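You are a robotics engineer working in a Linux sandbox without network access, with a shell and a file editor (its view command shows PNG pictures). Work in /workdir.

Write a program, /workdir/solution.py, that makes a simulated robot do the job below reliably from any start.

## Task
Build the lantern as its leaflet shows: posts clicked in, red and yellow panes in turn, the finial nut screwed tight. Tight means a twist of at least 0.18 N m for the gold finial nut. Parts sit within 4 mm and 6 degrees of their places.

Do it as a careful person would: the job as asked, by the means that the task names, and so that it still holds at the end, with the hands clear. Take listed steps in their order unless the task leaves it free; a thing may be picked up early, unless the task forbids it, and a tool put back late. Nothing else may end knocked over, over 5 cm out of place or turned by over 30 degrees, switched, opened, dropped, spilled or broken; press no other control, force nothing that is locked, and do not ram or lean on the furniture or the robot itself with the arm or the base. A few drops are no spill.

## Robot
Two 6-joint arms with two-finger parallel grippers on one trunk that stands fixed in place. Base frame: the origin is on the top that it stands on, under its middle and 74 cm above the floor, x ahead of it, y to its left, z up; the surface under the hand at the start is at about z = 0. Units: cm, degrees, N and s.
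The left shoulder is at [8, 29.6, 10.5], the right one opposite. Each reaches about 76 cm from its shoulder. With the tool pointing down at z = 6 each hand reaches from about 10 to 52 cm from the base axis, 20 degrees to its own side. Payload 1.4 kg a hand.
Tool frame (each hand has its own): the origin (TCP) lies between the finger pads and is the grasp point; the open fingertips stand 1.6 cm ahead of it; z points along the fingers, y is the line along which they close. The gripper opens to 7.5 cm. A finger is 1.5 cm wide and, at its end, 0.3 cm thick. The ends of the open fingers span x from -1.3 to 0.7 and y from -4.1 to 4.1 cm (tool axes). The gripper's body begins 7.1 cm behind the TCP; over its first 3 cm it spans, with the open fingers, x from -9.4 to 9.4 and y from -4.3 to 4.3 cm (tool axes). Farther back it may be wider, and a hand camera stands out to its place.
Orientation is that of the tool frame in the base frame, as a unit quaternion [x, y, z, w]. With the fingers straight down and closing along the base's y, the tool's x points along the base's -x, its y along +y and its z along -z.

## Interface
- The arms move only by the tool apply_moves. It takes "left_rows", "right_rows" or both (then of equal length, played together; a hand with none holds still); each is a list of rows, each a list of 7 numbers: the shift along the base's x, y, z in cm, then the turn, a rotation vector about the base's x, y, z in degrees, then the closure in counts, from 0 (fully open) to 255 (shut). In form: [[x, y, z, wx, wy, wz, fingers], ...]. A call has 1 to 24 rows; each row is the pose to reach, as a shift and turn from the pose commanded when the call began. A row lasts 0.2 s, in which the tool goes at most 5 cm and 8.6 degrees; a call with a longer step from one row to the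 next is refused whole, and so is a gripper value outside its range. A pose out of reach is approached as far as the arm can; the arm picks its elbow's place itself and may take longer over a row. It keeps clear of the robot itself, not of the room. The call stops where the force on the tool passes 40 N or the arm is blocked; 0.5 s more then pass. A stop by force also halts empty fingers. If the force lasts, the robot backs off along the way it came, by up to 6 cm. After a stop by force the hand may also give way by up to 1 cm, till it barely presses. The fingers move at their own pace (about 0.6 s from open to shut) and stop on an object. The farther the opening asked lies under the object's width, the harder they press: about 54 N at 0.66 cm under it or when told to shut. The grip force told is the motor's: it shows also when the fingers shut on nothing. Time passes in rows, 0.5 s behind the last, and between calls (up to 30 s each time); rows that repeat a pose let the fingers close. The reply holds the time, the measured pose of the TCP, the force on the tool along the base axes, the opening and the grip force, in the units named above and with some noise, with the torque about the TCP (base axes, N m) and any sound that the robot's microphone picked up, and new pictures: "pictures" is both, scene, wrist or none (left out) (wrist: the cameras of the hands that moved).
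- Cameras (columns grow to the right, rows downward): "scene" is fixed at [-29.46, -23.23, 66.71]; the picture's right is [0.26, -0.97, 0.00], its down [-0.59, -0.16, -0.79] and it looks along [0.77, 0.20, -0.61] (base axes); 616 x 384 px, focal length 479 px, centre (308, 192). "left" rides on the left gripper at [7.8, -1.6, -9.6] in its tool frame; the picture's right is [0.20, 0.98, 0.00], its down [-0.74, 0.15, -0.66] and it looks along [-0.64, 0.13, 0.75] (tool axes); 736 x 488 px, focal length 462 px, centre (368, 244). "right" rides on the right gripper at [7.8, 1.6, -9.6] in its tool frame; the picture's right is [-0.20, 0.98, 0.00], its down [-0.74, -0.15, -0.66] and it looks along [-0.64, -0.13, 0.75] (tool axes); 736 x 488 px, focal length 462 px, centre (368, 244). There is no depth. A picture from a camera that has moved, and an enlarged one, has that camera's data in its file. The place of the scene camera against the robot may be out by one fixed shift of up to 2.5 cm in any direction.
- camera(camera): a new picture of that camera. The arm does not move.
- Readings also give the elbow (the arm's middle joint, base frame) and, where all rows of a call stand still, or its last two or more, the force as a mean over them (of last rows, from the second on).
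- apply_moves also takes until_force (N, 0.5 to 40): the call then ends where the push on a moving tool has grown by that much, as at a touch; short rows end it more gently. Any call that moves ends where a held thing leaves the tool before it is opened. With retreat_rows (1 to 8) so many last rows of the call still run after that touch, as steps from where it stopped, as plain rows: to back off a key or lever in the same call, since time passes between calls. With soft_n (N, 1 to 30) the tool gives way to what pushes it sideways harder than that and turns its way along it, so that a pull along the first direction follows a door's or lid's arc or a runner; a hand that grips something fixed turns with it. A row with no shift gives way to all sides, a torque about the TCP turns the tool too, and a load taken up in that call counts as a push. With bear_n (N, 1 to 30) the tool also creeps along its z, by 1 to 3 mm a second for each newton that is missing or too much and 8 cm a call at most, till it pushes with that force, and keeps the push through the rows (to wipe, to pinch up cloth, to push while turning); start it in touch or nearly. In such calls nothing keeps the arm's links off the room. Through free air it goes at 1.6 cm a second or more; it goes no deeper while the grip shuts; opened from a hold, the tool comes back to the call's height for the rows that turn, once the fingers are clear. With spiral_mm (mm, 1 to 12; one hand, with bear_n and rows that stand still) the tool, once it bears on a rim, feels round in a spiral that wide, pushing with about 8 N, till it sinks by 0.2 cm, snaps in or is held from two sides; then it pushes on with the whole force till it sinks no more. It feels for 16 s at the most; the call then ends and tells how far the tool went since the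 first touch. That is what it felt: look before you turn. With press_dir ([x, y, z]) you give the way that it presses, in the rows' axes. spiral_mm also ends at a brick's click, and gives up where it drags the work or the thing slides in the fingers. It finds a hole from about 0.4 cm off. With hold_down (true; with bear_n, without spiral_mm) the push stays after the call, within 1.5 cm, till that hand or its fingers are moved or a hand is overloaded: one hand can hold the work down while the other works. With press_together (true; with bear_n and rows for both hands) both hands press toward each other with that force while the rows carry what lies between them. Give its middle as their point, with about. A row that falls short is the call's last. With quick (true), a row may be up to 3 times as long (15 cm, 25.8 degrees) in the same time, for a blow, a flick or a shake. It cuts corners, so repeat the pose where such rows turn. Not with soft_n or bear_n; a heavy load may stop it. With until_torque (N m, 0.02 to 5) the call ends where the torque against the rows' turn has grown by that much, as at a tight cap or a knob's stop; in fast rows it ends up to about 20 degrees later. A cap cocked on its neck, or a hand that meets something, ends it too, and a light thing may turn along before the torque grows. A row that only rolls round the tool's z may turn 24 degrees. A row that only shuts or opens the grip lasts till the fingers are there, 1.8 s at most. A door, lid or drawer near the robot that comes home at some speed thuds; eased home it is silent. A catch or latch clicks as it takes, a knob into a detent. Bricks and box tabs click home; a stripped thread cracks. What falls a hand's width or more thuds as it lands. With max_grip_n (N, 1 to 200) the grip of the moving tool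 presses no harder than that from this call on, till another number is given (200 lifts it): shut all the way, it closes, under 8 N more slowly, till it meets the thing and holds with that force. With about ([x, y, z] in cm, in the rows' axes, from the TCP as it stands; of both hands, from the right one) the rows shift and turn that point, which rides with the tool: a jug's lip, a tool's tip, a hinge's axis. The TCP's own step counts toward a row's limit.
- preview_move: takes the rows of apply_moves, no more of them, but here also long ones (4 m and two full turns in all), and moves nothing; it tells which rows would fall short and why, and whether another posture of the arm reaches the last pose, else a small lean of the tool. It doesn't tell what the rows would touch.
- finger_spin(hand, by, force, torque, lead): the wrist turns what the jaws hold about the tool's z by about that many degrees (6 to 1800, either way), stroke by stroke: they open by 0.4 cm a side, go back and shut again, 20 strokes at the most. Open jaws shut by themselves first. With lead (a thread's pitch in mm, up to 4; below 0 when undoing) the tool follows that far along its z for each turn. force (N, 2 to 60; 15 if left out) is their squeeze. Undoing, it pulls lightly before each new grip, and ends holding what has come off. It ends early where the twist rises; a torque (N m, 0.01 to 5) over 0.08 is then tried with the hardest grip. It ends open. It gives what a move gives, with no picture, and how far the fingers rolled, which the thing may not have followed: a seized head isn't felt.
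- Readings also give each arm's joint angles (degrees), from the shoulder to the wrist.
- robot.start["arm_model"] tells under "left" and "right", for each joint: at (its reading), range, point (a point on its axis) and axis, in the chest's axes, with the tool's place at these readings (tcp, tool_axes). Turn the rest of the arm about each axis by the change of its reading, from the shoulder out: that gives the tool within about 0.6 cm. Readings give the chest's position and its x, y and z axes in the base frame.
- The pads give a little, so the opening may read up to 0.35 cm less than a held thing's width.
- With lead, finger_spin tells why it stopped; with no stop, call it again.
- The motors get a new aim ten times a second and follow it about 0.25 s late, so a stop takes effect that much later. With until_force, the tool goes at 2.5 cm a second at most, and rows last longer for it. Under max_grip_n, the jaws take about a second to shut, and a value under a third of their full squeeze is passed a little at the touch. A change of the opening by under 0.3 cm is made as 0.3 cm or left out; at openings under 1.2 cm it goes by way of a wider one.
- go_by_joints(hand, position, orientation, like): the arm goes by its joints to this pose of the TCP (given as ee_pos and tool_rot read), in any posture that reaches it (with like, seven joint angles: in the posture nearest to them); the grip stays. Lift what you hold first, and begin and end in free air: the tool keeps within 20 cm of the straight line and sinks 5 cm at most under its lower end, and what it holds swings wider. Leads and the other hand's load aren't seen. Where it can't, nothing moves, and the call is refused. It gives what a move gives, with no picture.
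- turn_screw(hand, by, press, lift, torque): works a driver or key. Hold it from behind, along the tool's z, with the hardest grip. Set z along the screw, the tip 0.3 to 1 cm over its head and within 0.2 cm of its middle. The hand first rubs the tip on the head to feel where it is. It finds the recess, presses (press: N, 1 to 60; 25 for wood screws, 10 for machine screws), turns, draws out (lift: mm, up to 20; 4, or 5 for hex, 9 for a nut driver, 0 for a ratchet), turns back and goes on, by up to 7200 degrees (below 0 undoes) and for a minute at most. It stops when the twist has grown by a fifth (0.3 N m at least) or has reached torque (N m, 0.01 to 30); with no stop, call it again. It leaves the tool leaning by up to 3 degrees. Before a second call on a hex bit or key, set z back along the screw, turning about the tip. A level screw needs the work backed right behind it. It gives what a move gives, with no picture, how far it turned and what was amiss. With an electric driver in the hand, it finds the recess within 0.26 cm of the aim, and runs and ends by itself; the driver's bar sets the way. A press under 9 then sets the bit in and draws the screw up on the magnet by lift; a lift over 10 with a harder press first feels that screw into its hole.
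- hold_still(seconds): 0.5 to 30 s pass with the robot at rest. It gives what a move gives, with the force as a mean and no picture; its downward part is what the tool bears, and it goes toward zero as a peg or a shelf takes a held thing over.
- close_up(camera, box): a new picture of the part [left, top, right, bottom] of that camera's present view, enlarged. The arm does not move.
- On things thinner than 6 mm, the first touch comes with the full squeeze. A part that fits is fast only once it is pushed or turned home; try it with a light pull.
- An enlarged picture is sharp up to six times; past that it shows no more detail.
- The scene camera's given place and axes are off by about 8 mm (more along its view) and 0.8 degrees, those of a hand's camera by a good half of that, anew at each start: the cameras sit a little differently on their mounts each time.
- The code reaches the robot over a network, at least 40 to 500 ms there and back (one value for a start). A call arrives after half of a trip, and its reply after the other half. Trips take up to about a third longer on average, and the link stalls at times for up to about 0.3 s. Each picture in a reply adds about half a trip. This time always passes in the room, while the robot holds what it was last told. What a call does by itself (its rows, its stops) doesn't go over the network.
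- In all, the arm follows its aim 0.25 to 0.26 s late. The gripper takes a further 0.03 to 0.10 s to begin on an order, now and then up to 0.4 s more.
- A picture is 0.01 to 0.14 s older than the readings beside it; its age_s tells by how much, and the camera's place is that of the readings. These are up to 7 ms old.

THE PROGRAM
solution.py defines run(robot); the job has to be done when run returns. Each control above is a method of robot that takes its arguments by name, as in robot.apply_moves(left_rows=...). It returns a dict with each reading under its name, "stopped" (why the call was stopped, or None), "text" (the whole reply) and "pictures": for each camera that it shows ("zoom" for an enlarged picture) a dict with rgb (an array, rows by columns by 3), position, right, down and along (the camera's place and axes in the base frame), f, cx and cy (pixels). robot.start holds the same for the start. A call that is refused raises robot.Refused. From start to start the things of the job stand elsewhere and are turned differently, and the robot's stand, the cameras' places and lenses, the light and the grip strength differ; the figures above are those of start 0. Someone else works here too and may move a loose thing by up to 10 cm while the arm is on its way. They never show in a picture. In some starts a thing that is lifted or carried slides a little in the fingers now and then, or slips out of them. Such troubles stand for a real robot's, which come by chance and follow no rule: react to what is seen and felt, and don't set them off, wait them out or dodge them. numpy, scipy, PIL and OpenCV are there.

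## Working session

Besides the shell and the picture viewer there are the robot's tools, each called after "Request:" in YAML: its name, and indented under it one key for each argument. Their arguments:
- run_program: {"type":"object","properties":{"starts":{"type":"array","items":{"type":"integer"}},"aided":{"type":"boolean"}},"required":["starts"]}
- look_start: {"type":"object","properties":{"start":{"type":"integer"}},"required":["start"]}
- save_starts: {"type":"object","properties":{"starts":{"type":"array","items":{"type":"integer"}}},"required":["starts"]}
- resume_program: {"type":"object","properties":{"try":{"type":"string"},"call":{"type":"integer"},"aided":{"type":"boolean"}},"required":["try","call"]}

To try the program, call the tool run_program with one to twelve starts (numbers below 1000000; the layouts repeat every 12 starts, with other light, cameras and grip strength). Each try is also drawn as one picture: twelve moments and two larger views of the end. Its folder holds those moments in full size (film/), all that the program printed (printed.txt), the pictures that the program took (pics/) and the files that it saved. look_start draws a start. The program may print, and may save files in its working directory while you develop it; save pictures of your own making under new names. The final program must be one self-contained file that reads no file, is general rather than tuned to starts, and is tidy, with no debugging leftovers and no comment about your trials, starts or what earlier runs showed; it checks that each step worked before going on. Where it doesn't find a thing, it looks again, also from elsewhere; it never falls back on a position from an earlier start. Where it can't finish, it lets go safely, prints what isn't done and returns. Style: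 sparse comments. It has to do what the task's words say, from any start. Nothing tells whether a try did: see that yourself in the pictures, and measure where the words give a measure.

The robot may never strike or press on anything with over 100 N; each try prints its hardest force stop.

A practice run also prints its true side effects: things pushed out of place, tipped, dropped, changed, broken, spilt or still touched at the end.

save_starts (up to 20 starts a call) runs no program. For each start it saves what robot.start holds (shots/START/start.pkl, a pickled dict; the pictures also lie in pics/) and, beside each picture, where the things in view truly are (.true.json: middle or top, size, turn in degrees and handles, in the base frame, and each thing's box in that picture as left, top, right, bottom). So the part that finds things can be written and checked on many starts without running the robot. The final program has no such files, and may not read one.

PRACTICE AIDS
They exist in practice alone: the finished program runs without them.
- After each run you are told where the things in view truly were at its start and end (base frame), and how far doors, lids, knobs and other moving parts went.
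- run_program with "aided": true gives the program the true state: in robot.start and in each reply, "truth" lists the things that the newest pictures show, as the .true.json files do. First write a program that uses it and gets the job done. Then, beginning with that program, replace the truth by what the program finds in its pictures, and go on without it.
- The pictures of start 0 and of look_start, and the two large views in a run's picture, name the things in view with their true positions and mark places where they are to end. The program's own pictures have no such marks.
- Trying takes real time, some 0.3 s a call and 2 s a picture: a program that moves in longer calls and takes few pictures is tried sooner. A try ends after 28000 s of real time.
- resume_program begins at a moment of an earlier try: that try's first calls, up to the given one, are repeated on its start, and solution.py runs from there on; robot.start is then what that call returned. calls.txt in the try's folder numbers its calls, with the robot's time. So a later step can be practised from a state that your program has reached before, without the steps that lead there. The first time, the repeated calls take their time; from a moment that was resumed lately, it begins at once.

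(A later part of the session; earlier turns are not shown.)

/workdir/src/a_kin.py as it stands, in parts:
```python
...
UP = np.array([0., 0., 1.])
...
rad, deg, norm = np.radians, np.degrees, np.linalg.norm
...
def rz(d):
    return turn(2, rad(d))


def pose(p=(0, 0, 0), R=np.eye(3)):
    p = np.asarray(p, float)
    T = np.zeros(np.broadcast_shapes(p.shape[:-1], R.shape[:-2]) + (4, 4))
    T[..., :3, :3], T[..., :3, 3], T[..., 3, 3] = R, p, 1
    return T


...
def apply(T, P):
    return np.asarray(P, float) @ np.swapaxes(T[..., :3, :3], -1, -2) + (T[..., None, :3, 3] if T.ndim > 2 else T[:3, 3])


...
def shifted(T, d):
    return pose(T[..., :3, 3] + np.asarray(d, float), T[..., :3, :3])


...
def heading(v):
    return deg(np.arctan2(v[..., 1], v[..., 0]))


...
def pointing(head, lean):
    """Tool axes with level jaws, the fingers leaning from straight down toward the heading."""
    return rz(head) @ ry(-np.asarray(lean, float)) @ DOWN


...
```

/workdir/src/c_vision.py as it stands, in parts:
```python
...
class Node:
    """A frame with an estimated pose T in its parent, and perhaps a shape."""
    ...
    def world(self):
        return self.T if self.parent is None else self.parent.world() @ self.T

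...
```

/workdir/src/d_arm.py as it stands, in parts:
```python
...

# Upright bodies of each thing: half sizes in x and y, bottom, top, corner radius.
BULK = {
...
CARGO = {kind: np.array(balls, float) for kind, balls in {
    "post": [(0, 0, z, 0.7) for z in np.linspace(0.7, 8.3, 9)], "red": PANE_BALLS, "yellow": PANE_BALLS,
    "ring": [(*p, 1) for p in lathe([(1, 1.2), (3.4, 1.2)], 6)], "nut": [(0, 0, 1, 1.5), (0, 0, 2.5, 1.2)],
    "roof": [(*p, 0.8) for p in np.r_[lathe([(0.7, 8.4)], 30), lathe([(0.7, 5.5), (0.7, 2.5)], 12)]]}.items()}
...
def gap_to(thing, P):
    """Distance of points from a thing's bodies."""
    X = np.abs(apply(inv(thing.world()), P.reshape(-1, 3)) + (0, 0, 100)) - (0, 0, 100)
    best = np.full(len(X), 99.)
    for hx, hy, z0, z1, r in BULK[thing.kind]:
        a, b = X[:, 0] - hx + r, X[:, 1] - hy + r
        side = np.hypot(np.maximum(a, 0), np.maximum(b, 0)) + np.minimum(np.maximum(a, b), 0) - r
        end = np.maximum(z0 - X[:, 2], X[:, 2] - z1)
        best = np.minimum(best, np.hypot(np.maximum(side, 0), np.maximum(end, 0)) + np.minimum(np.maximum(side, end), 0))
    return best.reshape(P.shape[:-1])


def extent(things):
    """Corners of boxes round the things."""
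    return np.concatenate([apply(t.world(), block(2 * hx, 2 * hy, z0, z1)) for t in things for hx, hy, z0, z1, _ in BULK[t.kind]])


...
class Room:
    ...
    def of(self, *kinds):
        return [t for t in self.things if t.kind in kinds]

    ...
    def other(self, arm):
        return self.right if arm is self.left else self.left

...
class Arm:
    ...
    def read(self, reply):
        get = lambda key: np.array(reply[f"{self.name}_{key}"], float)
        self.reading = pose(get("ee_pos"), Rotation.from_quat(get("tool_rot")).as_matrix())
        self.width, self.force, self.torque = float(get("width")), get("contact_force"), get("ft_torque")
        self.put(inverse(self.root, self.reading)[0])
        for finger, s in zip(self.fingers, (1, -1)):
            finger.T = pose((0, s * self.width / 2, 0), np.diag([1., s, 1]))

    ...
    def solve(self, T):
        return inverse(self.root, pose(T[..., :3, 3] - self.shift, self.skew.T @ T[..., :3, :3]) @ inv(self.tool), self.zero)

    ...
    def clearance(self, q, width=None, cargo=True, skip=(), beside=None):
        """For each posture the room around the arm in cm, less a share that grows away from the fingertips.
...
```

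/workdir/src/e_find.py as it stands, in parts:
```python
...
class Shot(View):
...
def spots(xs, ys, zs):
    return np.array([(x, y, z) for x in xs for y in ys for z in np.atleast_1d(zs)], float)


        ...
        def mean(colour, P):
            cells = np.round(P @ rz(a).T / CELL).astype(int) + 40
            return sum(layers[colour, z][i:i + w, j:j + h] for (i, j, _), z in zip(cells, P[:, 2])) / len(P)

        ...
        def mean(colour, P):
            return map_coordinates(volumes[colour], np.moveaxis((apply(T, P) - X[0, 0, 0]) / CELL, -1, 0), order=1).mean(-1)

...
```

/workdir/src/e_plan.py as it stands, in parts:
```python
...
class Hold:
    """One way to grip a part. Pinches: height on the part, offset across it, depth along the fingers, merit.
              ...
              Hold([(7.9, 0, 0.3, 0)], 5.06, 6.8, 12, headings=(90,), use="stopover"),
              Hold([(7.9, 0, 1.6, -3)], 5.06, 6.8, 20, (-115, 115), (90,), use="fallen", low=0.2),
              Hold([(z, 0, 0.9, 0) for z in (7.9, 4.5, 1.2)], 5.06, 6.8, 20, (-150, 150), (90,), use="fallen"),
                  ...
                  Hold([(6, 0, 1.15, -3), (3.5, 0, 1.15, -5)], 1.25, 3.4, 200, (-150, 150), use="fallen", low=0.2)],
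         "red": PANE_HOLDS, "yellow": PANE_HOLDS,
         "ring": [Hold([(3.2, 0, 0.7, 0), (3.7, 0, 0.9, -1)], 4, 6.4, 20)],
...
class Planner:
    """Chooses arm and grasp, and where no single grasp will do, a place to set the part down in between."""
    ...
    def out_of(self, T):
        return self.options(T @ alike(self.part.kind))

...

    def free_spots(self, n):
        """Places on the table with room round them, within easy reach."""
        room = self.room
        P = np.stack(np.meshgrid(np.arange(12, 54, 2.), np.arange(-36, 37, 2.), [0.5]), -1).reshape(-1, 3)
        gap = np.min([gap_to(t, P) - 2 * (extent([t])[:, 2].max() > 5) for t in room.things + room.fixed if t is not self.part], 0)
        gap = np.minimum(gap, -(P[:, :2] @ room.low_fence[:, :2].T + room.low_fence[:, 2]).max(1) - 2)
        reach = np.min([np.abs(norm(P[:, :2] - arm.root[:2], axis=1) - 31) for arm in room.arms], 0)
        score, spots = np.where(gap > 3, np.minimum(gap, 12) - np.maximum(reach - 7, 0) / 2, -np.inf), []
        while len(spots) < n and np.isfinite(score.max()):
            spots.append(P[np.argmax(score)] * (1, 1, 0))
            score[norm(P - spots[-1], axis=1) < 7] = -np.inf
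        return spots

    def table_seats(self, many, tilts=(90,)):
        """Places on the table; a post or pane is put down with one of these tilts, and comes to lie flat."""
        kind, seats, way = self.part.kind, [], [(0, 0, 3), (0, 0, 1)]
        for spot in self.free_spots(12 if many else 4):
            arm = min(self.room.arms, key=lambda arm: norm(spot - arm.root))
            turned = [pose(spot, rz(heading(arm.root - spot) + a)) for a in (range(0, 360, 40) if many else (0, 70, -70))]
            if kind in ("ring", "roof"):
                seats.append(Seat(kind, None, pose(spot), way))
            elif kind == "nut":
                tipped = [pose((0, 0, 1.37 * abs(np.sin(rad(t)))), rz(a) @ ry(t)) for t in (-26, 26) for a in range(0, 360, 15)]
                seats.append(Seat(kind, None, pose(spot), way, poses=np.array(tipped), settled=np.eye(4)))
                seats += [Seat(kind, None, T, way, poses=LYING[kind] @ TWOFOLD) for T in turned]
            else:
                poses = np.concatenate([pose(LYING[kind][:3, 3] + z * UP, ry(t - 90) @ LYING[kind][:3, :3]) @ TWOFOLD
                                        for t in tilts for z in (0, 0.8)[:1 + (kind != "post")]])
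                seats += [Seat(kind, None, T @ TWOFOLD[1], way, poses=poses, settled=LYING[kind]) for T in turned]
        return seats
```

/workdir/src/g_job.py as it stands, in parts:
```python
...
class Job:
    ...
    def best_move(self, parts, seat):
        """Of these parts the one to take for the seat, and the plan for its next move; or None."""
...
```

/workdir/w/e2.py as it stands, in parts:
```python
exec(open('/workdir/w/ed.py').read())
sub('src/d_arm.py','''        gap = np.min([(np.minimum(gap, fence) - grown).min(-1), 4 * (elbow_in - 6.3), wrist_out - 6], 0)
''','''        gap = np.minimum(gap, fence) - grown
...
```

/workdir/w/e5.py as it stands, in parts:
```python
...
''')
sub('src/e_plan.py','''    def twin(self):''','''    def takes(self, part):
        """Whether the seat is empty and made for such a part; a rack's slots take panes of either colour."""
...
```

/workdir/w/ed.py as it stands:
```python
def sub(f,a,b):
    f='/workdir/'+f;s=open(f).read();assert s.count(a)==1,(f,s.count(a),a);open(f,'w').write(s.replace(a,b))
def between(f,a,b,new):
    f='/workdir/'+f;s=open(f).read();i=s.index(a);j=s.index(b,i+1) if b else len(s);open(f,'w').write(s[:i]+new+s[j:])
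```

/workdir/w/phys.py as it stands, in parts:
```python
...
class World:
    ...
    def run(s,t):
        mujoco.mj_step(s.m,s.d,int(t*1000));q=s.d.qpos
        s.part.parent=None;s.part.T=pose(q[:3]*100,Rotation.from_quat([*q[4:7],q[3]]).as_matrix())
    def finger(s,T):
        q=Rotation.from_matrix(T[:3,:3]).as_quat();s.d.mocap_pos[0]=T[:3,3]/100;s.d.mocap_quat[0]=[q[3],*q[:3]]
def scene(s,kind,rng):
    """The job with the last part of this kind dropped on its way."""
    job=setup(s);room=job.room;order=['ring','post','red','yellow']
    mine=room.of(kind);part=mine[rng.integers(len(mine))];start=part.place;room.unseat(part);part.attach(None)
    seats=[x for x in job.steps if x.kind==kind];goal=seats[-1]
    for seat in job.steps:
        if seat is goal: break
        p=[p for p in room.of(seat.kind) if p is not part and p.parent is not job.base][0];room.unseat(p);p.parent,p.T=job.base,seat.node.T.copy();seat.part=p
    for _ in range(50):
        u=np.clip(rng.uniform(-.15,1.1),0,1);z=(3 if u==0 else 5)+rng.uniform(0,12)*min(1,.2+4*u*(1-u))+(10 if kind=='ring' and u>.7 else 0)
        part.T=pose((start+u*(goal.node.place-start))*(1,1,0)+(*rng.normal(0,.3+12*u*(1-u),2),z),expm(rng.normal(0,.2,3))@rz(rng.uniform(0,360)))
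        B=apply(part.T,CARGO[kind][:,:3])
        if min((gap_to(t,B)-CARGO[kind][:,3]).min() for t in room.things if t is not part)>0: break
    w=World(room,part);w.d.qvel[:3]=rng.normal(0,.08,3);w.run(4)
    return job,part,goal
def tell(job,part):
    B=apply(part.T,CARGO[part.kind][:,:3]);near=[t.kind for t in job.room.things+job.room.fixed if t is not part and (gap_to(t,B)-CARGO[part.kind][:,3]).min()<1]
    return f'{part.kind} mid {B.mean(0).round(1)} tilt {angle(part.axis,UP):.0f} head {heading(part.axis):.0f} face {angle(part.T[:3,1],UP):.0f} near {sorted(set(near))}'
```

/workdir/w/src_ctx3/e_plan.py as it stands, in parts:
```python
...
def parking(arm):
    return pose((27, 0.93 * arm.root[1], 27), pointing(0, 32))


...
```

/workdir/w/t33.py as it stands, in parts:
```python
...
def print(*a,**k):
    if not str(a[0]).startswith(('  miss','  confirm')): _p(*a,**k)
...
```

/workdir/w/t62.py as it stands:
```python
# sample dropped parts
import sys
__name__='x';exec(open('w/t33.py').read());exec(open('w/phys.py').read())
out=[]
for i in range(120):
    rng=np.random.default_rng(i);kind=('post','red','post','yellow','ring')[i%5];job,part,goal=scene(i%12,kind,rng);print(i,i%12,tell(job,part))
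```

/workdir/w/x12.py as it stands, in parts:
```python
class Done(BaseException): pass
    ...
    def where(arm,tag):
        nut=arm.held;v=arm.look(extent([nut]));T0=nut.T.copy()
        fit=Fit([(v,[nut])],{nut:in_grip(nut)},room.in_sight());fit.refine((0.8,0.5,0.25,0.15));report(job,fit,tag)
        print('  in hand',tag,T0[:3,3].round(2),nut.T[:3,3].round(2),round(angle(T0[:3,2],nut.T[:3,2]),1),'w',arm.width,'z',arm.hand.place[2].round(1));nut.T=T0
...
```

```bash
cd /workdir && python3 - <<'E'
exec(open('w/ed.py').read())
sub('w/phys.py',"p=[p for p in room.of(seat.kind) if p is not part and p.parent is not job.base][0];","p=([p for p in room.of(seat.kind) if p is not part and p.parent is not job.base] or [Node(seat.kind,np.eye(4))])[0];room.things+=[p]*(p not in room.things);")
E
time python3 w/t62.py | cut -c1-120 | sort -k3,3 -s | sed 's/ head [-0-9]*//; s/mid //' | awk '{printf "%s\n",$0}' | cut -c1-100 | grep -v "near \[\]" | head -90; python3 w/t62.py | grep -c "near \[\]"
```

```text
0 0 post [25.9 -5.1  0.7] tilt 90 face 148 near ['base']
5 5 post [ 26.8 -13.8  11.5] tilt 0 face 90 near ['base', 'ring']
10 10 post [40.6 11.9  1.6] tilt 102 face 98 near ['post rack']
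15 3 post [21.8  1.   0.7] tilt 90 face 48 near ['base']
22 10 post [36.1 22.9  2.1] tilt 109 face 97 near ['post rack']
30 6 post [21.3 -0.1  0.7] tilt 90 face 168 near ['base']
35 11 post [20.8 -2.3  0.7] tilt 90 face 45 near ['post rack']
37 1 post [22.2 -1.7  0.7] tilt 90 face 103 near ['base']
42 6 post [23.   6.3  1.5] tilt 76 face 160 near ['post rack']
50 2 post [ 20.5 -13.    3.3] tilt 90 face 115 near ['base', 'post', 'ring']
55 7 post [ 33.1 -13.8   3.3] tilt 90 face 97 near ['base', 'post', 'ring']
60 0 post [ 22.6 -14.    1.9] tilt 106 face 58 near ['base', 'post rack']
62 2 post [ 15.7 -30.4   0.7] tilt 90 face 57 near ['shoulder']
65 5 post [37.   6.1  0.7] tilt 90 face 9 near ['post rack']
67 7 post [48.  14.6  1.6] tilt 102 face 168 near ['post rack']
70 10 post [26.   7.1  0.7] tilt 90 face 47 near ['post rack']
75 3 post [37.9 18.1  2.7] tilt 90 face 38 near ['post rack']
80 8 post [41.8 11.9  1.6] tilt 103 face 118 near ['post rack']
82 10 post [24.2 -5.8  3.3] tilt 90 face 36 near ['base']
87 3 post [24.1 12.5  0.7] tilt 90 face 29 near ['post rack']
90 6 post [34.7 -7.8  0.7] tilt 90 face 32 near ['base', 'roof']
92 8 post [29.7 18.7  2.7] tilt 90 face 103 near ['post rack']
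95 11 post [ 37.3 -20.1   0.7] tilt 90 face 77 near ['base']
100 4 post [41.7  1.7  0.7] tilt 90 face 169 near ['nut']
105 9 post [ 16.7 -11.1   3.3] tilt 90 face 155 near ['base']
107 11 post [23.9 -9.9  1. ] tilt 94 face 161 near ['base']
110 2 post [26.2 -0.8  2.7] tilt 60 face 40 near ['base', 'post']
115 7 post [27.4  1.8  0.7] tilt 90 face 151 near ['base']
117 9 post [34.4 23.7  2.7] tilt 90 face 28 near ['post rack']
1 1 red [ 32.1 -40.    2.2] tilt 90 face 180 near ['pane rack', 'yellow']
6 6 red [ 32.1 -20.9   1.5] tilt 90 face 148 near ['base', 'post']
11 11 red [47.  -1.   3.2] tilt 80 face 150 near ['base', 'pane rack', 'post', 'yellow']
16 4 red [ 31.2 -27.7   1.7] tilt 75 face 163 near ['pane rack']
21 9 red [ 39.3 -12.7   1.5] tilt 79 face 169 near ['roof']
26 2 red [ 39.9 -18.3   0.9] tilt 85 face 9 near ['roof']
31 7 red [ 41.2 -32.3   6. ] tilt 31 face 121 near ['pane rack', 'yellow']
36 0 red [60.8  1.1  2.2] tilt 90 face 0 near ['pane rack', 'yellow']
41 5 red [ 41.6 -17.3   1.2] tilt 87 face 18 near ['roof']
46 10 red [ 43.3 -34.    5.3] tilt 45 face 45 near ['pane rack', 'yellow']
51 3 red [ 45.9 -20.1   0.8] tilt 87 face 10 near ['pane rack', 'roof']
56 8 red [ 33.1 -38.1   4.8] tilt 55 face 145 near ['pane rack', 'yellow']
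61 1 red [  7.8 -15.4   0.2] tilt 90 face 0 near ['base', 'shoulder']
71 11 red [40.3  1.6  2. ] tilt 81 face 153 near ['base', 'post']
76 4 red [ 35.6 -43.3   2.2] tilt 90 face 180 near ['pane rack', 'yellow']
81 9 red [ 31.  -17.    0.2] tilt 90 face 0 near ['base']
86 2 red [ 35.9 -32.9   2.2] tilt 90 face 180 near ['pane rack']
91 7 red [40.5 -1.6  1.6] tilt 103 face 15 near ['base', 'roof']
96 0 red [ 38.3 -12.5   6.8] tilt 26 face 64 near ['base', 'ring']
101 5 red [ 31.  -30.6   2.2] tilt 90 face 0 near ['pane rack']
106 10 red [ 46.1 -36.4   4.6] tilt 58 face 32 near ['pane rack', 'yellow']
111 3 red [ 36.9 -32.8   5.9] tilt 32 face 122 near ['pane rack', 'yellow']
116 8 red [8.1 0.6 0.2] tilt 90 face 180 near ['base', 'trunk']
4 4 ring [16.5 -1.5  2. ] tilt 90 face 24 near ['base']
9 9 ring [19.7 -4.6  4.7] tilt 90 face 174 near ['base']
14 2 ring [  7.7 -10.9   2. ] tilt 90 face 60 near ['base']
39 3 ring [38.9 -7.3  2. ] tilt 90 face 92 near ['base']
59 11 ring [30.3  2.5  2.2] tilt 0 face 90 near ['base']
64 4 ring [ 16.8 -20.7   2. ] tilt 90 face 42 near ['base']
69 9 ring [25.5 -8.7  4.7] tilt 90 face 176 near ['base']
74 2 ring [31.7 -1.7  2. ] tilt 90 face 12 near ['roof']
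79 7 ring [ 40.8 -20.8   2. ] tilt 90 face 147 near ['pane rack']
84 0 ring [25.9 -6.7  2. ] tilt 90 face 90 near ['base']
114 6 ring [ 27.3 -11.6   4.7] tilt 90 face 3 near ['base']
3 3 yellow [ 42.9 -30.7   2.2] tilt 90 face 0 near ['pane rack']
8 8 yellow [20.2  1.6  1.5] tilt 103 face 165 near ['base', 'post']
13 1 yellow [29.5 -9.6  4.1] tilt 27 face 63 near ['base', 'post']
18 6 yellow [ 38.3 -19.7   0.9] tilt 90 face 16 near ['roof']
23 11 yellow [44.2  3.7  1.5] tilt 107 face 163 near ['base', 'pane rack', 'post']
28 4 yellow [ 32.1 -17.7   2.7] tilt 55 face 145 near ['base', 'post', 'yellow']
38 2 yellow [ 21.1 -35.3   1.6] tilt 101 face 163 near ['pane rack']
43 7 yellow [ 41.3 -32.6   2.2] tilt 90 face 180 near ['pane rack']
48 0 yellow [64.  -9.9  0.2] tilt 90 face 180 near ['pane rack']
53 5 yellow [ 33.6 -27.2   1.6] tilt 71 face 19 near ['base', 'pane rack']
58 10 yellow [26.4 -7.1  7.1] tilt 0 face 90 near ['base', 'post', 'ring']
63 3 yellow [27.9  7.2  0.2] tilt 90 face 0 near ['base']
68 8 yellow [25.8  0.7  0.2] tilt 90 face 0 near ['base']
73 1 yellow [ 45.8 -38.5   1.8] tilt 109 face 160 near ['pane rack']
78 6 yellow [ 26.1 -11.8   6.8] tilt 24 face 66 near ['base', 'red', 'ring']
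83 11 yellow [57.1  5.8  2.2] tilt 90 face 180 near ['pane rack']
88 4 yellow [ 30.5 -21.8   0.2] tilt 90 face 180 near ['base']
93 9 yellow [ 28.5 -19.3   1.2] tilt 81 face 11 near ['base', 'pane rack']
98 2 yellow [31.1 -8.5  1.6] tilt 90 face 36 near ['base', 'post', 'roof']
103 7 yellow [ 36.5 -23.    2.5] tilt 87 face 3 near ['base', 'pane rack', 'post']
108 0 yellow [ 47.7 -13.3   0.6] tilt 90 face 170 near ['base']
113 5 yellow [ 30.3 -46.6   1.6] tilt 104 face 16 near ['pane rack']
118 10 yellow [25.8 -7.9  6.7] tilt 29 face 119 near ['base', 'post', 'red', 'ring']
34
real	0m15.451s
user	0m15.289s
sys	0m0.222s
```

```bash
cd /workdir && cat > /tmp/e1.py <<'E'
exec(open('w/ed.py').read())
sub('src/d_arm.py','''# Upright bodies of each thing: half sizes in x and y, bottom, top, corner radius.''','''# Upright bodies of each thing: half sizes in x and y, bottom, top, corner radius. The widest ones are six-sided.''')
sub('src/d_arm.py','''        end = np.maximum(z0''','''        if r > 9:
            side = np.maximum(0.866 * X[:, 0] + 0.5 * X[:, 1], X[:, 1]) - 0.88 * r
        end = np.maximum(z0''')
between('src/e_plan.py','''              Hold([(7.9, 0, 1.6, -3)]''','''         "red": PANE''','''              Hold([(z, 0, 1.6, z / 4 - 5) for z in (7.9, 6.2, 4.5, 2.9, 1.2)], 5.06, 6.8, 20, (-130, 130), (90,), use="fallen", low=0.2),
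              Hold([(z, 0, 0.9, 0) for z in (7.9, 6.2, 4.5, 2.9, 1.2)], 5.06, 6.8, 20, (-150, 150), (90,), use="fallen"),
              Hold([(z, x, 0.7, -1) for z, x in ((1, 0), (1, -1.7), (1, 1.7), (4.5, -1.7), (4.5, 1.7), (8.1, -1.7), (8.1, 1.7))],
                   0.39, 2, 40, (-180, 175), use="fallen")]
HOLDS = {"post": [Hold([(7.9, 0, 0.1, 0)], 1.35, 3.4, 200),
                  Hold([(z, 0, 1.15, -3 - abs(z - 6)) for z in (6, 7.9, 4, 2)], 1.3, 2.7, 200, (-150, 150), use="fallen", low=0.2)],
''')
E
python3 /tmp/e1.py
cat > w/t63.py <<'E'
# how many dropped parts can be grasped
import sys
__name__='x';exec(open('w/t33.py').read());exec(open('w/phys.py').read())
for i in range(int(sys.argv[1]),120,2):
    rng=np.random.default_rng(i);kind=('post','red','post','yellow','ring')[i%5]
    if kind=='ring': continue
    job,part,goal=scene(i%12,kind,rng);t0=time.time();pl=Planner(job.room,part);picks=pl.out_of(part.world());best=max(s.max() for s,_ in picks.values())
    m=job.best_move([part],goal) if np.isfinite(best) else None
    print(i,tell(job,part),'pick %.1f'%best,'NOPLAN' if not m else 'plan %.1f hold %d'%(m[1].score,HOLDS[kind].index(m[1].hold)),'%.0fs'%(time.time()-t0),flush=True)
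E
export OMP_NUM_THREADS=1 OPENBLAS_NUM_THREADS=1; (timeout 560 python3 w/t63.py 0 > /tmp/a0.txt 2>&1 &  timeout 560 python3 w/t63.py 1 > /tmp/a1.txt 2>&1; wait); cat /tmp/a0.txt /tmp/a1.txt | sed 's/ head [-0-9]*//; s/mid //' | sort -k2,2 -s | cut -c1-130
```

```text
0 post [25.9 -5.1  0.7] tilt 90 face 148 near ['base'] pick 4.0 plan -5.5 hold 1 56s
2 post [22.7 12.   0.7] tilt 90 face 134 near [] pick 4.2 plan -3.1 hold 1 58s
10 post [40.6 11.9  1.6] tilt 102 face 98 near ['post rack'] pick 6.6 plan -2.8 hold 1 58s
12 post [46.7 -7.2  0.7] tilt 90 face 9 near [] pick 3.9 plan -4.9 hold 1 58s
20 post [26.7  4.2  0.7] tilt 90 face 100 near [] pick 4.4 plan 1.4 hold 1 49s
22 post [36.1 22.9  2.1] tilt 109 face 97 near ['post rack'] pick 6.6 plan -2.8 hold 1 59s
30 post [21.3 -0.1  0.7] tilt 90 face 168 near ['base'] pick 3.7 plan -5.3 hold 1 62s
32 post [35.6  6.6  0.7] tilt 90 face 158 near [] pick 4.3 plan -2.1 hold 1 58s
5 post [ 26.8 -13.8  11.5] tilt 0 face 90 near ['base', 'ring'] pick 4.1 plan 3.6 hold 1 15s
7 post [19.5 -9.2  0.7] tilt 90 face 98 near [] pick 4.2 plan 0.4 hold 1 51s
15 post [21.8  1.   0.7] tilt 90 face 48 near ['base'] pick 4.3 plan -1.3 hold 1 56s
17 post [26.1  4.4  0.7] tilt 90 face 31 near [] pick 4.4 plan 0.9 hold 1 51s
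25 post [26.5  4.   0.7] tilt 90 face 20 near [] pick 4.4 plan 0.4 hold 1 53s
27 post [14.9 14.5  0.7] tilt 90 face 166 near [] pick 4.2 plan -3.0 hold 1 59s
35 post [20.8 -2.3  0.7] tilt 90 face 45 near ['post rack'] pick -inf NOPLAN 0s
37 post [22.2 -1.7  0.7] tilt 90 face 103 near [] pick 4.1 plan -4.2 hold 1 65s
45 post [35.2  1.9  0.7] tilt 90 face 82 near [] pick 4.3 plan -2.9 hold 1 64s
6 red [ 32.1 -20.9   1.5] tilt 90 face 148 near ['base', 'post'] pick -inf NOPLAN 0s
16 red [ 31.2 -27.7   1.7] tilt 75 face 163 near ['pane rack'] pick 4.8 plan -15.9 hold 2 16s
26 red [ 39.9 -18.3   0.9] tilt 85 face 9 near ['roof'] pick 5.0 plan -3.7 hold 2 15s
36 red [60.8  1.1  2.2] tilt 90 face 0 near ['pane rack', 'yellow'] pick -inf NOPLAN 0s
1 red [ 32.1 -40.    2.2] tilt 90 face 180 near ['pane rack', 'yellow'] pick -7.3 plan -12.5 hold 2 13s
11 red [47.  -1.   3.2] tilt 80 face 150 near ['base', 'pane rack', 'post', 'yellow'] pick 2.7 plan -12.5 hold 3 11s
21 red [ 39.3 -12.7   1.5] tilt 79 face 169 near ['roof'] pick 2.1 plan -12.7 hold 2 14s
31 red [ 41.2 -32.3   6. ] tilt 31 face 121 near ['pane rack', 'yellow'] pick 6.4 plan 4.5 hold 0 0s
41 red [ 41.6 -17.3   1.2] tilt 87 face 18 near ['roof'] pick -7.8 plan -12.2 hold 2 15s
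8 yellow [20.2  1.6  1.5] tilt 103 face 165 near ['base', 'post'] pick 6.2 plan -3.9 hold 3 20s
18 yellow [ 38.3 -19.7   0.9] tilt 90 face 16 near ['roof'] pick 4.0 plan -4.0 hold 2 17s
28 yellow [ 32.1 -17.7   2.7] tilt 55 face 145 near ['post', 'yellow'] pick 6.5 plan -14.7 hold 2 20s
3 yellow [ 42.9 -30.7   2.2] tilt 90 face 0 near ['pane rack'] pick -7.2 plan -11.9 hold 2 16s
13 yellow [29.5 -9.6  4.1] tilt 27 face 63 near ['base', 'post'] pick 6.2 plan 3.2 hold 0 1s
23 yellow [44.2  3.7  1.5] tilt 107 face 163 near ['base', 'pane rack', 'post'] pick -9.8 plan -14.5 hold 3 13s
33 yellow [ 31.7 -17.6   2.5] tilt 90 face 90 near [] pick 6.4 NOPLAN 17s
43 yellow [ 41.3 -32.6   2.2] tilt 90 face 180 near ['pane rack'] pick -7.2 plan -11.8 hold 2 19s
```

```bash
cd /workdir && cat > /tmp/e1.py <<'E'
exec(open('w/ed.py').read())
between('src/e_plan.py','    def free_spots(self, n):','    def table_seats','''    def openness(self, P):
        """Rates places on the table by the room round them and by how easy they are to reach."""
        room = self.room
        gap = np.min([gap_to(t, P) - 2 * (extent([t])[:, 2].max() > 5) for t in room.things + room.fixed if t is not self.part], 0)
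        gap = np.minimum(gap, -(P[..., :2] @ room.low_fence[:, :2].T + room.low_fence[:, 2]).max(-1) - 2)
        reach = np.min([np.abs(norm(P[..., :2] - arm.root[:2], axis=-1) - 31) for arm in room.arms], 0)
        return gap, np.minimum(gap, 12) - np.maximum(reach - 7, 0) / 2

    def free_spots(self, n):
        P = spots(np.arange(12, 54, 2), np.arange(-36, 37, 2), 0.5)
        gap, score = self.openness(P)
        score, found = np.where(gap > 3, score, -np.inf), []
        while len(found) < n and np.isfinite(score.max()):
            found.append(P[np.argmax(score)] * (1, 1, 0))
            score[norm(P - found[-1], axis=1) < 7] = -np.inf
        return found

    def shove(self, n=1500):
        """A level stroke of the shut fingertips that pushes the part toward open table: arm, first pose, shift; or None."""
        room, part, random = self.room, self.part, self.room.left.random
        B, r = apply(part.world(), CARGO[part.kind][:, :3]), CARGO[part.kind][:, 3]
        others = [t for t in room.things + room.fixed if t is not part]
        way, length = rz(random.uniform(0, 360, n))[:, :, 0], random.uniform(3, 12, (n, 1))
        met = B[random.integers(len(B), size=n)]
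        behind = met[:, None] - way[:, None] * np.arange(0.5, 11, 0.25)[:, None]
        tip = behind[np.arange(n), np.argmax(gap_to(part, behind) > 1.4, 1)]
        tip[:, 2] = np.maximum(met[:, 2] - 0.3, 0.25)
        moved = B + (way * length)[:, None, None] * np.linspace(0, 1, 5)[:, None, None]
        gap = np.min([gap_to(t, moved) - r for t in others], 0).min(2)
        jammed = np.maximum(min(gap[0, 0], 0) - gap.min(1), 0)
        score = (np.minimum(self.openness(moved[:, -1] * (1, 1, 0))[1].min(1), 4) - 8 * jammed - length[:, 0] / 6
                 - norm(np.cross(met - B.mean(0), way), axis=1) + random.normal(0, room.whim, n))
        strokes = []
        for arm in room.arms:
            k = np.repeat(np.argsort(-score)[:250], 12)
            R = pointing(heading(tip[k] - arm.root) + random.uniform(-100, 100, len(k)), random.uniform(-20, 45, len(k)))
            T, shift = pose(tip[k] - 1.6 * R[:, :, 2], R), way[k] * (length[k] + 1)
            worth = score[k] - 3 * np.maximum((R[:, :, 2] * -way[k]).sum(1), 0)
            for d, skip in [(z * UP, []) for z in (0.3, 2.5, 5)] + [(s * shift + z * UP, [part]) for s, z in ((0.3, 0.3), (0.6, 0.3), (1, 0.3), (1, 4))]:
                q, space = arm.solve(shifted(T, d))
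                worth[(space < 3) | (np.abs(q[:, 0]) > 1.65) | (np.abs(q[:, 4]) > 1.2)] = -np.inf
                live = np.flatnonzero(np.isfinite(worth))
                if len(live):
                    gap = arm.clearance(q[live], 0, False, skip, [room.other(arm).solve(room.other(arm).parking())[0]])
                    worth[live] += np.where(gap > 0, np.minimum(gap, 1) - 1, -np.inf) / 2
            strokes.append((worth.max(), arm, T[worth.argmax()], shift[worth.argmax()]))
        best = max(strokes, key=lambda stroke: stroke[0])
        return best[1:] if np.isfinite(best[0]) else None

''')
E
python3 /tmp/e1.py
cat > w/t64.py <<'E'
# shoves in my own physics model, till there is an easy pick
import sys
__name__='x';exec(open('w/t33.py').read());exec(open('w/phys.py').read())
def pick(job,part): return max(s.max() for s,_ in Planner(job.room,part).out_of(part.world()).values())
def push(job,part,T,shift):
    w=World(job.room,part);tip=shifted(T,-0.15*UP)
    for s in np.linspace(0,1,int(norm(shift)/2.5*200)): w.finger(shifted(tip,s*shift));w.run(.005)
    w.finger(pose((0,0,90)));w.run(2)
for i in range(int(sys.argv[1]),int(sys.argv[2]),2):
    rng=np.random.default_rng(i);kind=('post','red','post','yellow','ring')[i%5]
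    if kind=='ring': continue
    job,part,goal=scene(i%12,kind,rng);best=pick(job,part)
    if best>-1: continue
    print(i,i%12,tell(job,part),'pick %.1f'%best)
    for k in range(4):
        t0=time.time();job.room.whim=.4*k;s=Planner(job.room,part).shove();job.room.whim=0
        if not s: print('     no shove');continue
        push(job,part,*s[1:]);best=pick(job,part);print('    ',s[0].name,s[2].round(),'->',tell(job,part),'pick %.1f'%best,'%.0fs'%(time.time()-t0),flush=True)
        if best>-1: break
E
export OMP_NUM_THREADS=1 OPENBLAS_NUM_THREADS=1; (timeout 560 python3 w/t64.py 0 200 > /tmp/a0.txt 2>&1 &  timeout 560 python3 w/t64.py 1 200 > /tmp/a1.txt 2>&1; wait); cat /tmp/a0.txt /tmp/a1.txt | sed 's/ head [-0-9]*//; s/mid //' | cut -c1-130
```

```text
6 6 red [ 32.1 -20.9   1.5] tilt 90 face 148 near ['base', 'post'] pick -inf
     right [-2. -4.  0.] -> red [ 32.  -23.2   0.6] tilt 86 face 175 near ['base', 'pane rack'] pick -9.1 1s
     right [-3. -3.  0.] -> red [ 30.2 -24.    0.2] tilt 90 face 180 near ['base', 'pane rack'] pick -8.1 1s
     right [-2. -4.  0.] -> red [ 29.7 -23.8   0.2] tilt 90 face 180 near ['base', 'pane rack'] pick -inf 1s
     no shove
36 0 red [60.8  1.1  2.2] tilt 90 face 0 near ['pane rack', 'yellow'] pick -inf
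     no shove
     no shove
     no shove
     no shove
48 0 yellow [64.  -9.9  0.2] tilt 90 face 180 near ['pane rack'] pick -inf
     no shove
     no shove
     no shove
     no shove
50 2 post [ 20.5 -13.    3.3] tilt 90 face 115 near ['base', 'post', 'ring'] pick -inf
     no shove
     no shove
     right [-3.  4.  0.] -> post [ 20.6 -12.9   3.3] tilt 90 face 100 near ['base', 'post', 'ring'] pick -inf 1s
     no shove
56 8 red [ 33.1 -38.1   4.8] tilt 55 face 145 near ['pane rack', 'yellow'] pick -7.9
     right [-0. -4.  0.] -> red [ 32.5 -38.8   2.2] tilt 90 face 180 near ['pane rack', 'yellow'] pick -inf 1s
     no shove
     right [ 3. -2.  0.] -> red [ 33.9 -41.7   1.7] tilt 104 face 163 near ['pane rack'] pick -inf 1s
     no shove
62 2 post [ 15.7 -30.4   0.7] tilt 90 face 57 near ['shoulder'] pick -8.8
     no shove
     no shove
     no shove
     no shove
66 6 red [ 34.6 -23.9   0.2] tilt 90 face 0 near [] pick -inf
     right [-4. -1.  0.] -> red [ 33.1 -25.6   0.2] tilt 90 face 0 near ['pane rack'] pick -inf 1s
     right [-5.  0.  0.] -> red [ 28.9 -25.3   0.2] tilt 90 face 0 near ['pane rack'] pick -inf 1s
     right [4. 2. 0.] -> red [ 31.6 -25.2   0.2] tilt 90 face 0 near ['pane rack'] pick -inf 1s
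     right [-4. -1.  0.] -> red [ 28.5 -25.4   0.2] tilt 90 face 0 near ['pane rack'] pick -inf 1s
76 4 red [ 35.6 -43.3   2.2] tilt 90 face 180 near ['pane rack', 'yellow'] pick -inf
     no shove
     no shove
     no shove
     no shove
82 10 post [24.2 -5.8  3.3] tilt 90 face 36 near ['base'] pick -7.4
     left [-4.  3.  0.] -> post [22.6 -4.4  3.3] tilt 90 face 69 near ['base', 'post'] pick -inf 1s
     right [-2. 12.  0.] -> post [22.5 -6.2  3.3] tilt 90 face 69 near ['base', 'post', 'ring'] pick -inf 1s
     right [-3. -3.  0.] -> post [20.  -8.7  3.3] tilt 90 face 82 near ['base', 'post', 'ring'] pick -inf 1s
     no shove
86 2 red [ 35.9 -32.9   2.2] tilt 90 face 180 near ['pane rack'] pick -10.4
     right [-2. -4.  0.] -> red [ 35.  -36.2   2.2] tilt 90 face 180 near ['pane rack'] pick -inf 1s
     no shove
     no shove
     no shove
92 8 post [29.7 18.7  2.7] tilt 90 face 103 near ['post rack'] pick -7.2
     left [  3. -13.   0.] -> post [34.8 15.4  2.7] tilt 90 face 116 near ['post rack'] pick 4.5 2s
98 2 yellow [31.1 -8.5  1.6] tilt 90 face 36 near ['base', 'post'] pick -inf
     right [  3. -11.   0.] -> yellow [ 31.9 -12.5   0.2] tilt 90 face 0 near ['base', 'roof'] pick 4.1 2s
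108 0 yellow [ 47.7 -13.3   0.6] tilt 90 face 170 near ['base'] pick -inf
     left [-1. -4.  0.] -> yellow [ 48.2 -16.3   0.2] tilt 90 face 180 near ['base'] pick -6.9 1s
     right [4. 4. 0.] -> yellow [ 51.6 -15.1   0.2] tilt 90 face 180 near [] pick -8.8 1s
     right [-2. -5.  0.] -> yellow [ 52.8 -13.2   0.2] tilt 90 face 180 near [] pick -9.1 1s
     right [-3. -3.  0.] -> yellow [ 50.4 -15.2   0.2] tilt 90 face 180 near ['base'] pick 3.6 1s
116 8 red [8.1 0.6 0.2] tilt 90 face 180 near ['base', 'trunk'] pick -inf
     no shove
     no shove
     no shove
     no shove
120 0 post [14.1 -8.1  2.7] tilt 90 face 152 near ['post rack'] pick -7.2
     right [10.  2.  0.] -> post [20.  -3.2  2.7] tilt 90 face 45 near ['post rack'] pick 6.2 2s
136 4 red [ 42.5 -31.4   2.2] tilt 90 face 180 near ['pane rack', 'yellow'] pick -7.2
     right [ 1. -4.  0.] -> red [ 43.4 -34.8   2.2] tilt 90 face 180 near ['pane rack', 'yellow'] pick -inf 1s
     right [-5. -4.  0.] -> red [ 40.  -39.7   2.2] tilt 90 face 180 near ['pane rack', 'yellow'] pick -inf 1s
     no shove
     no shove
148 4 yellow [ 30.8 -18.9   2.6] tilt 81 face 45 near ['base', 'post', 'yellow'] pick -inf
     right [7. 8. 0.] -> yellow [ 31.4 -19.2   1.7] tilt 77 face 17 near ['base', 'post', 'yellow'] pick 6.1 1s
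152 8 post [39.7 22.9  2.7] tilt 90 face 84 near ['post rack'] pick -7.2
     left [-4. -2.  0.] -> post [38.8 23.4  2.7] tilt 90 face 142 near ['post rack'] pick -7.2 1s
     left [ 3. -5.  0.] -> post [41.9 22.   2.7] tilt 90 face 129 near ['post rack'] pick 1.2 1s
166 10 red [ 53.4 -21.2   1.3] tilt 99 face 12 near ['pane rack', 'roof'] pick -7.3
     right [-4. -3.  0.] -> red [ 52.5 -21.5   1.3] tilt 97 face 14 near ['pane rack', 'roof'] pick 3.2 1s
168 0 yellow [54.7 -2.2  2.2] tilt 90 face 0 near ['pane rack'] pick -inf
     no shove
     no shove
     left [ -6. -11.   0.] -> yellow [55.5 -6.8  1.7] tilt 109 face 19 near ['pane rack'] pick -inf 1s
     right [-0. -6.  0.] -> yellow [55.7 -9.8  0.2] tilt 90 face 0 near ['pane rack'] pick -inf 1s
170 2 post [ 19.7 -11.4   3.3] tilt 90 face 28 near ['base', 'ring'] pick -inf
     left [5. 1. 0.] -> post [ 21.7 -11.4   3.3] tilt 90 face 29 near ['base'] pick -10.0 1s
     no shove
     left [5. 0. 0.] -> post [ 24.8 -10.7   3.3] tilt 90 face 18 near ['base', 'post'] pick -inf 1s
     right [-5. -2.  0.] -> post [23.3 -9.9  3.3] tilt 90 face 24 near ['base', 'post', 'ring'] pick -inf 1s
176 8 red [ 16.4 -24.4   1.4] tilt 105 face 165 near ['base', 'pane rack', 'shoulder'] pick -7.0
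     no shove
     right [ 4. -4.  0.] -> red [ 14.  -24.3   0.2] tilt 90 face 0 near ['base', 'shoulder'] pick -inf 1s
     no shove
     no shove
178 10 yellow [ 44.7 -33.4   2.2] tilt 90 face 0 near ['pane rack'] pick -7.2
     right [-6. -2.  0.] -> yellow [ 40.5 -35.7   2.2] tilt 90 face 0 near ['pane rack'] pick -7.3 1s
     right [-4.  1.  0.] -> yellow [ 37.5 -35.9   2.2] tilt 90 face 0 near ['pane rack'] pick -7.1 1s
     right [-6.  1.  0.] -> yellow [ 33.5 -34.7   2.2] tilt 90 face 0 near ['pane rack'] pick -7.1 1s
     right [ 5. -2.  0.] -> yellow [ 37.  -36.2   2.2] tilt 90 face 0 near ['pane rack'] pick -7.2 1s
1 1 red [ 32.1 -40.    2.2] tilt 90 face 180 near ['pane rack', 'yellow'] pick -7.3
     no shove
     no shove
     no shove
     no shove
3 3 yellow [ 42.9 -30.7   2.2] tilt 90 face 0 near ['pane rack'] pick -7.2
     right [-4. -2.  0.] -> yellow [ 40.1 -31.2   2.2] tilt 90 face 0 near ['pane rack'] pick -7.2 1s
     right [-5. -2.  0.] -> yellow [ 36.1 -31.4   2.2] tilt 90 face 0 near ['pane rack'] pick -7.1 1s
     right [-4. -2.  0.] -> yellow [ 35.5 -32.4   2.2] tilt 90 face 0 near ['pane rack'] pick -7.1 1s
     right [5. 2. 0.] -> yellow [ 39.2 -31.3   2.2] tilt 90 face 0 near ['pane rack'] pick -7.2 1s
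23 11 yellow [44.2  3.7  1.5] tilt 107 face 163 near ['base', 'pane rack', 'post'] pick -9.8
     left [-2.  6.  0.] -> yellow [43.5  4.8  0.2] tilt 90 face 180 near ['base', 'pane rack'] pick -9.0 1s
     left [-2.  4.  0.] -> yellow [41.   7.   0.2] tilt 90 face 180 near ['roof'] pick -10.5 1s
     left [ 4. -0.  0.] -> yellow [43.1  5.9  0.2] tilt 90 face 180 near [] pick 3.8 1s
35 11 post [20.8 -2.3  0.7] tilt 90 face 45 near ['post rack'] pick -inf
     left [-5. -3.  0.] -> post [18.6 -4.4  0.7] tilt 90 face 43 near [] pick 4.3 1s
41 5 red [ 41.6 -17.3   1.2] tilt 87 face 18 near ['roof'] pick -7.8
     right [-1. -4.  0.] -> red [ 39.5 -19.5   0.9] tilt 87 face 11 near ['roof'] pick -8.8 1s
     right [-1. -5.  0.] -> red [ 38.4 -22.5   0.2] tilt 90 face 0 near ['roof'] pick -inf 1s
     right [ 1. -4.  0.] -> red [ 39.3 -23.8   0.2] tilt 90 face 0 near ['pane rack'] pick 4.3 1s
43 7 yellow [ 41.3 -32.6   2.2] tilt 90 face 180 near ['pane rack'] pick -7.2
     right [-1. -4.  0.] -> yellow [ 40.2 -35.7   2.2] tilt 90 face 180 near ['pane rack'] pick -7.1 1s
     right [4. 1. 0.] -> yellow [ 42.3 -35.9   2.2] tilt 90 face 180 near ['pane rack'] pick -7.1 1s
     right [-4. -2.  0.] -> yellow [ 40.6 -36.3   2.2] tilt 90 face 180 near ['pane rack'] pick -7.1 1s
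     right [-7.  3.  0.] -> yellow [ 37.9 -38.1   2.2] tilt 90 face 180 near ['pane rack'] pick -7.8 1s
51 3 red [ 45.9 -20.1   0.8] tilt 87 face 10 near ['pane rack', 'roof'] pick -inf
     right [-7.  2.  0.] -> red [ 43.7 -20.    0.2] tilt 90 face 0 near ['pane rack', 'roof'] pick -inf 1s
     right [-5.  1.  0.] -> red [ 40.  -18.9   0.2] tilt 90 face 0 near ['pane rack'] pick -inf 1s
     right [-4.  2.  0.] -> red [ 36.7 -18.7   0.2] tilt 90 face 0 near ['base'] pick -inf 1s
     right [ 5. -0.  0.] -> red [ 40.2 -19.3   0.2] tilt 90 face 0 near ['pane rack'] pick -inf 1s
55 7 post [ 33.1 -13.8   3.3] tilt 90 face 97 near ['base', 'post', 'ring'] pick -inf
     no shove
     no shove
     no shove
     no shove
61 1 red [  7.8 -15.4   0.2] tilt 90 face 0 near ['base', 'shoulder'] pick -inf
     no shove
     no shove
     no shove
     no shove
83 11 yellow [57.1  5.8  2.2] tilt 90 face 180 near ['pane rack'] pick -inf
     no shove
     no shove
     no shove
     no shove
93 9 yellow [ 28.5 -19.3   1.2] tilt 81 face 11 near ['pane rack'] pick -inf
     right [5. 1. 0.] -> yellow [ 29.5 -19.1   0.2] tilt 90 face 0 near ['pane rack'] pick -inf 1s
     right [4. 0. 0.] -> yellow [ 31.8 -19.4   0.2] tilt 90 face 0 near ['pane rack'] pick 3.6 1s
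101 5 red [ 31.  -30.6   2.2] tilt 90 face 0 near ['pane rack'] pick -7.5
     right [4. 3. 0.] -> red [ 32.7 -30.3   2.2] tilt 90 face 0 near ['pane rack'] pick -7.8 1s
     right [-1. -5.  0.] -> red [ 33.2 -34.2   2.2] tilt 90 face 0 near ['pane rack', 'yellow'] pick -inf 1s
     right [ 1. -4.  0.] -> red [ 34.2 -37.6   2.2] tilt 90 face 0 near ['pane rack', 'yellow'] pick -8.9 1s
     no shove
105 9 post [ 16.7 -11.1   3.3] tilt 90 face 155 near ['base'] pick -7.4
     left [ 3. -3.  0.] -> post [ 17.8 -13.8   3.3] tilt 90 face 93 near ['base', 'post'] pick -inf 1s
     no shove
     no shove
     right [ 2. -4.  0.] -> post [ 18.4 -17.8   2.6] tilt 117 face 27 near ['base', 'post'] pick -7.1 1s
113 5 yellow [ 30.3 -46.6   1.6] tilt 104 face 16 near ['pane rack'] pick -inf
     right [5. 1. 0.] -> yellow [ 32.1 -48.    1.4] tilt 105 face 15 near ['pane rack'] pick -inf 1s
     no shove
     no shove
     right [-2. -4.  0.] -> yellow [ 31.8 -49.4   0.2] tilt 90 face 0 near ['pane rack'] pick -inf 1s
117 9 post [34.4 23.7  2.7] tilt 90 face 28 near ['post rack'] pick -7.2
     left [4. 7. 0.] -> post [33.3 35.3  0.7] tilt 90 face 123 near [] pick -inf 2s
     no shove
     no shove
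     no shove
131 11 red [45.3 -1.9  1.6] tilt 85 face 25 near ['base', 'pane rack'] pick -inf
     left [ 1. -4.  0.] -> red [46.  -5.   1.5] tilt 90 face 33 near ['base', 'pane rack', 'post'] pick -inf 1s
     no shove
     no shove
     no shove
147 3 post [  0.6 -10.6   0.7] tilt 90 face 126 near ['trunk'] pick -inf
     right [4. 0. 0.] -> post [ 3.5 -9.4  0.7] tilt 90 face 1 near ['trunk'] pick 2.9 0s
151 7 red [ 45.4 -31.4   2.2] tilt 90 face 180 near ['pane rack', 'yellow'] pick -inf
     right [-1. -4.  0.] -> red [ 44.8 -34.2   2.2] tilt 90 face 180 near ['pane rack', 'yellow'] pick -inf 1s
     right [-0. -4.  0.] -> red [ 43.8 -37.    2.2] tilt 90 face 180 near ['pane rack'] pick -inf 1s
     no shove
     no shove
167 11 post [ 34.6 -10.6   3.3] tilt 90 face 25 near ['base'] pick -7.4
     right [-4.  2.  0.] -> post [34.1 -9.6  3.3] tilt 90 face 2 near ['base', 'ring'] pick -7.5 1s
     right [-4.  2.  0.] -> post [30.5 -8.2  3.3] tilt 90 face 27 near ['base', 'post', 'ring'] pick -inf 1s
     right [ 7. -2.  0.] -> post [33.2 -8.3  3.3] tilt 90 face 2 near ['base', 'post', 'ring'] pick -inf 1s
     no shove
171 3 red [40.9 -3.8  0.2] tilt 90 face 180 near [] pick -10.1
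     right [-1. 12.  0.] -> red [36.2  4.8  0.2] tilt 90 face 180 near [] pick 4.3 1s
177 9 post [38.2 21.3  2.7] tilt 90 face 72 near ['post rack'] pick -7.2
     left [4. 9. 0.] -> post [41.1 28.9  0.7] tilt 90 face 39 near ['post rack'] pick 4.2 2s
193 1 yellow [ 39.2 -34.1   2.2] tilt 90 face 180 near ['pane rack'] pick -7.2
     right [-3. -3.  0.] -> yellow [ 36.6 -36.1   2.2] tilt 90 face 180 near ['pane rack'] pick -7.1 1s
     right [ 1. -7.  0.] -> yellow [ 35.8 -39.3   2.2] tilt 90 face 180 near ['pane rack'] pick -7.1 1s
     right [ 1. -4.  0.] -> yellow [ 35.3 -41.    2.2] tilt 90 face 180 near ['pane rack'] pick -7.1 1s
     right [ 3. -3.  0.] -> yellow [ 38.1 -42.7   2.2] tilt 90 face 180 near ['pane rack'] pick -7.5 1s
195 3 post [33.5 20.2  2.7] tilt 90 face 180 near ['post rack'] pick -7.1
     left [  3. -13.   0.] -> post [30.9 18.   2.7] tilt 90 face 5 near ['post rack'] pick -7.3 2s
     left [  4. -11.   0.] -> post [29.  15.   2.7] tilt 90 face 171 near ['post rack'] pick 6.4 2s
197 5 post [ 20.8 -26.3   0.7] tilt 90 face 41 near [] pick -7.6
     right [ 2. -7.  0.] -> post [ 21.  -32.4   0.7] tilt 90 face 93 near [] pick -inf 1s
     right [2. 4. 0.] -> post [ 21.5 -29.4   0.7] tilt 90 face 101 near [] pick 3.4 1s
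```

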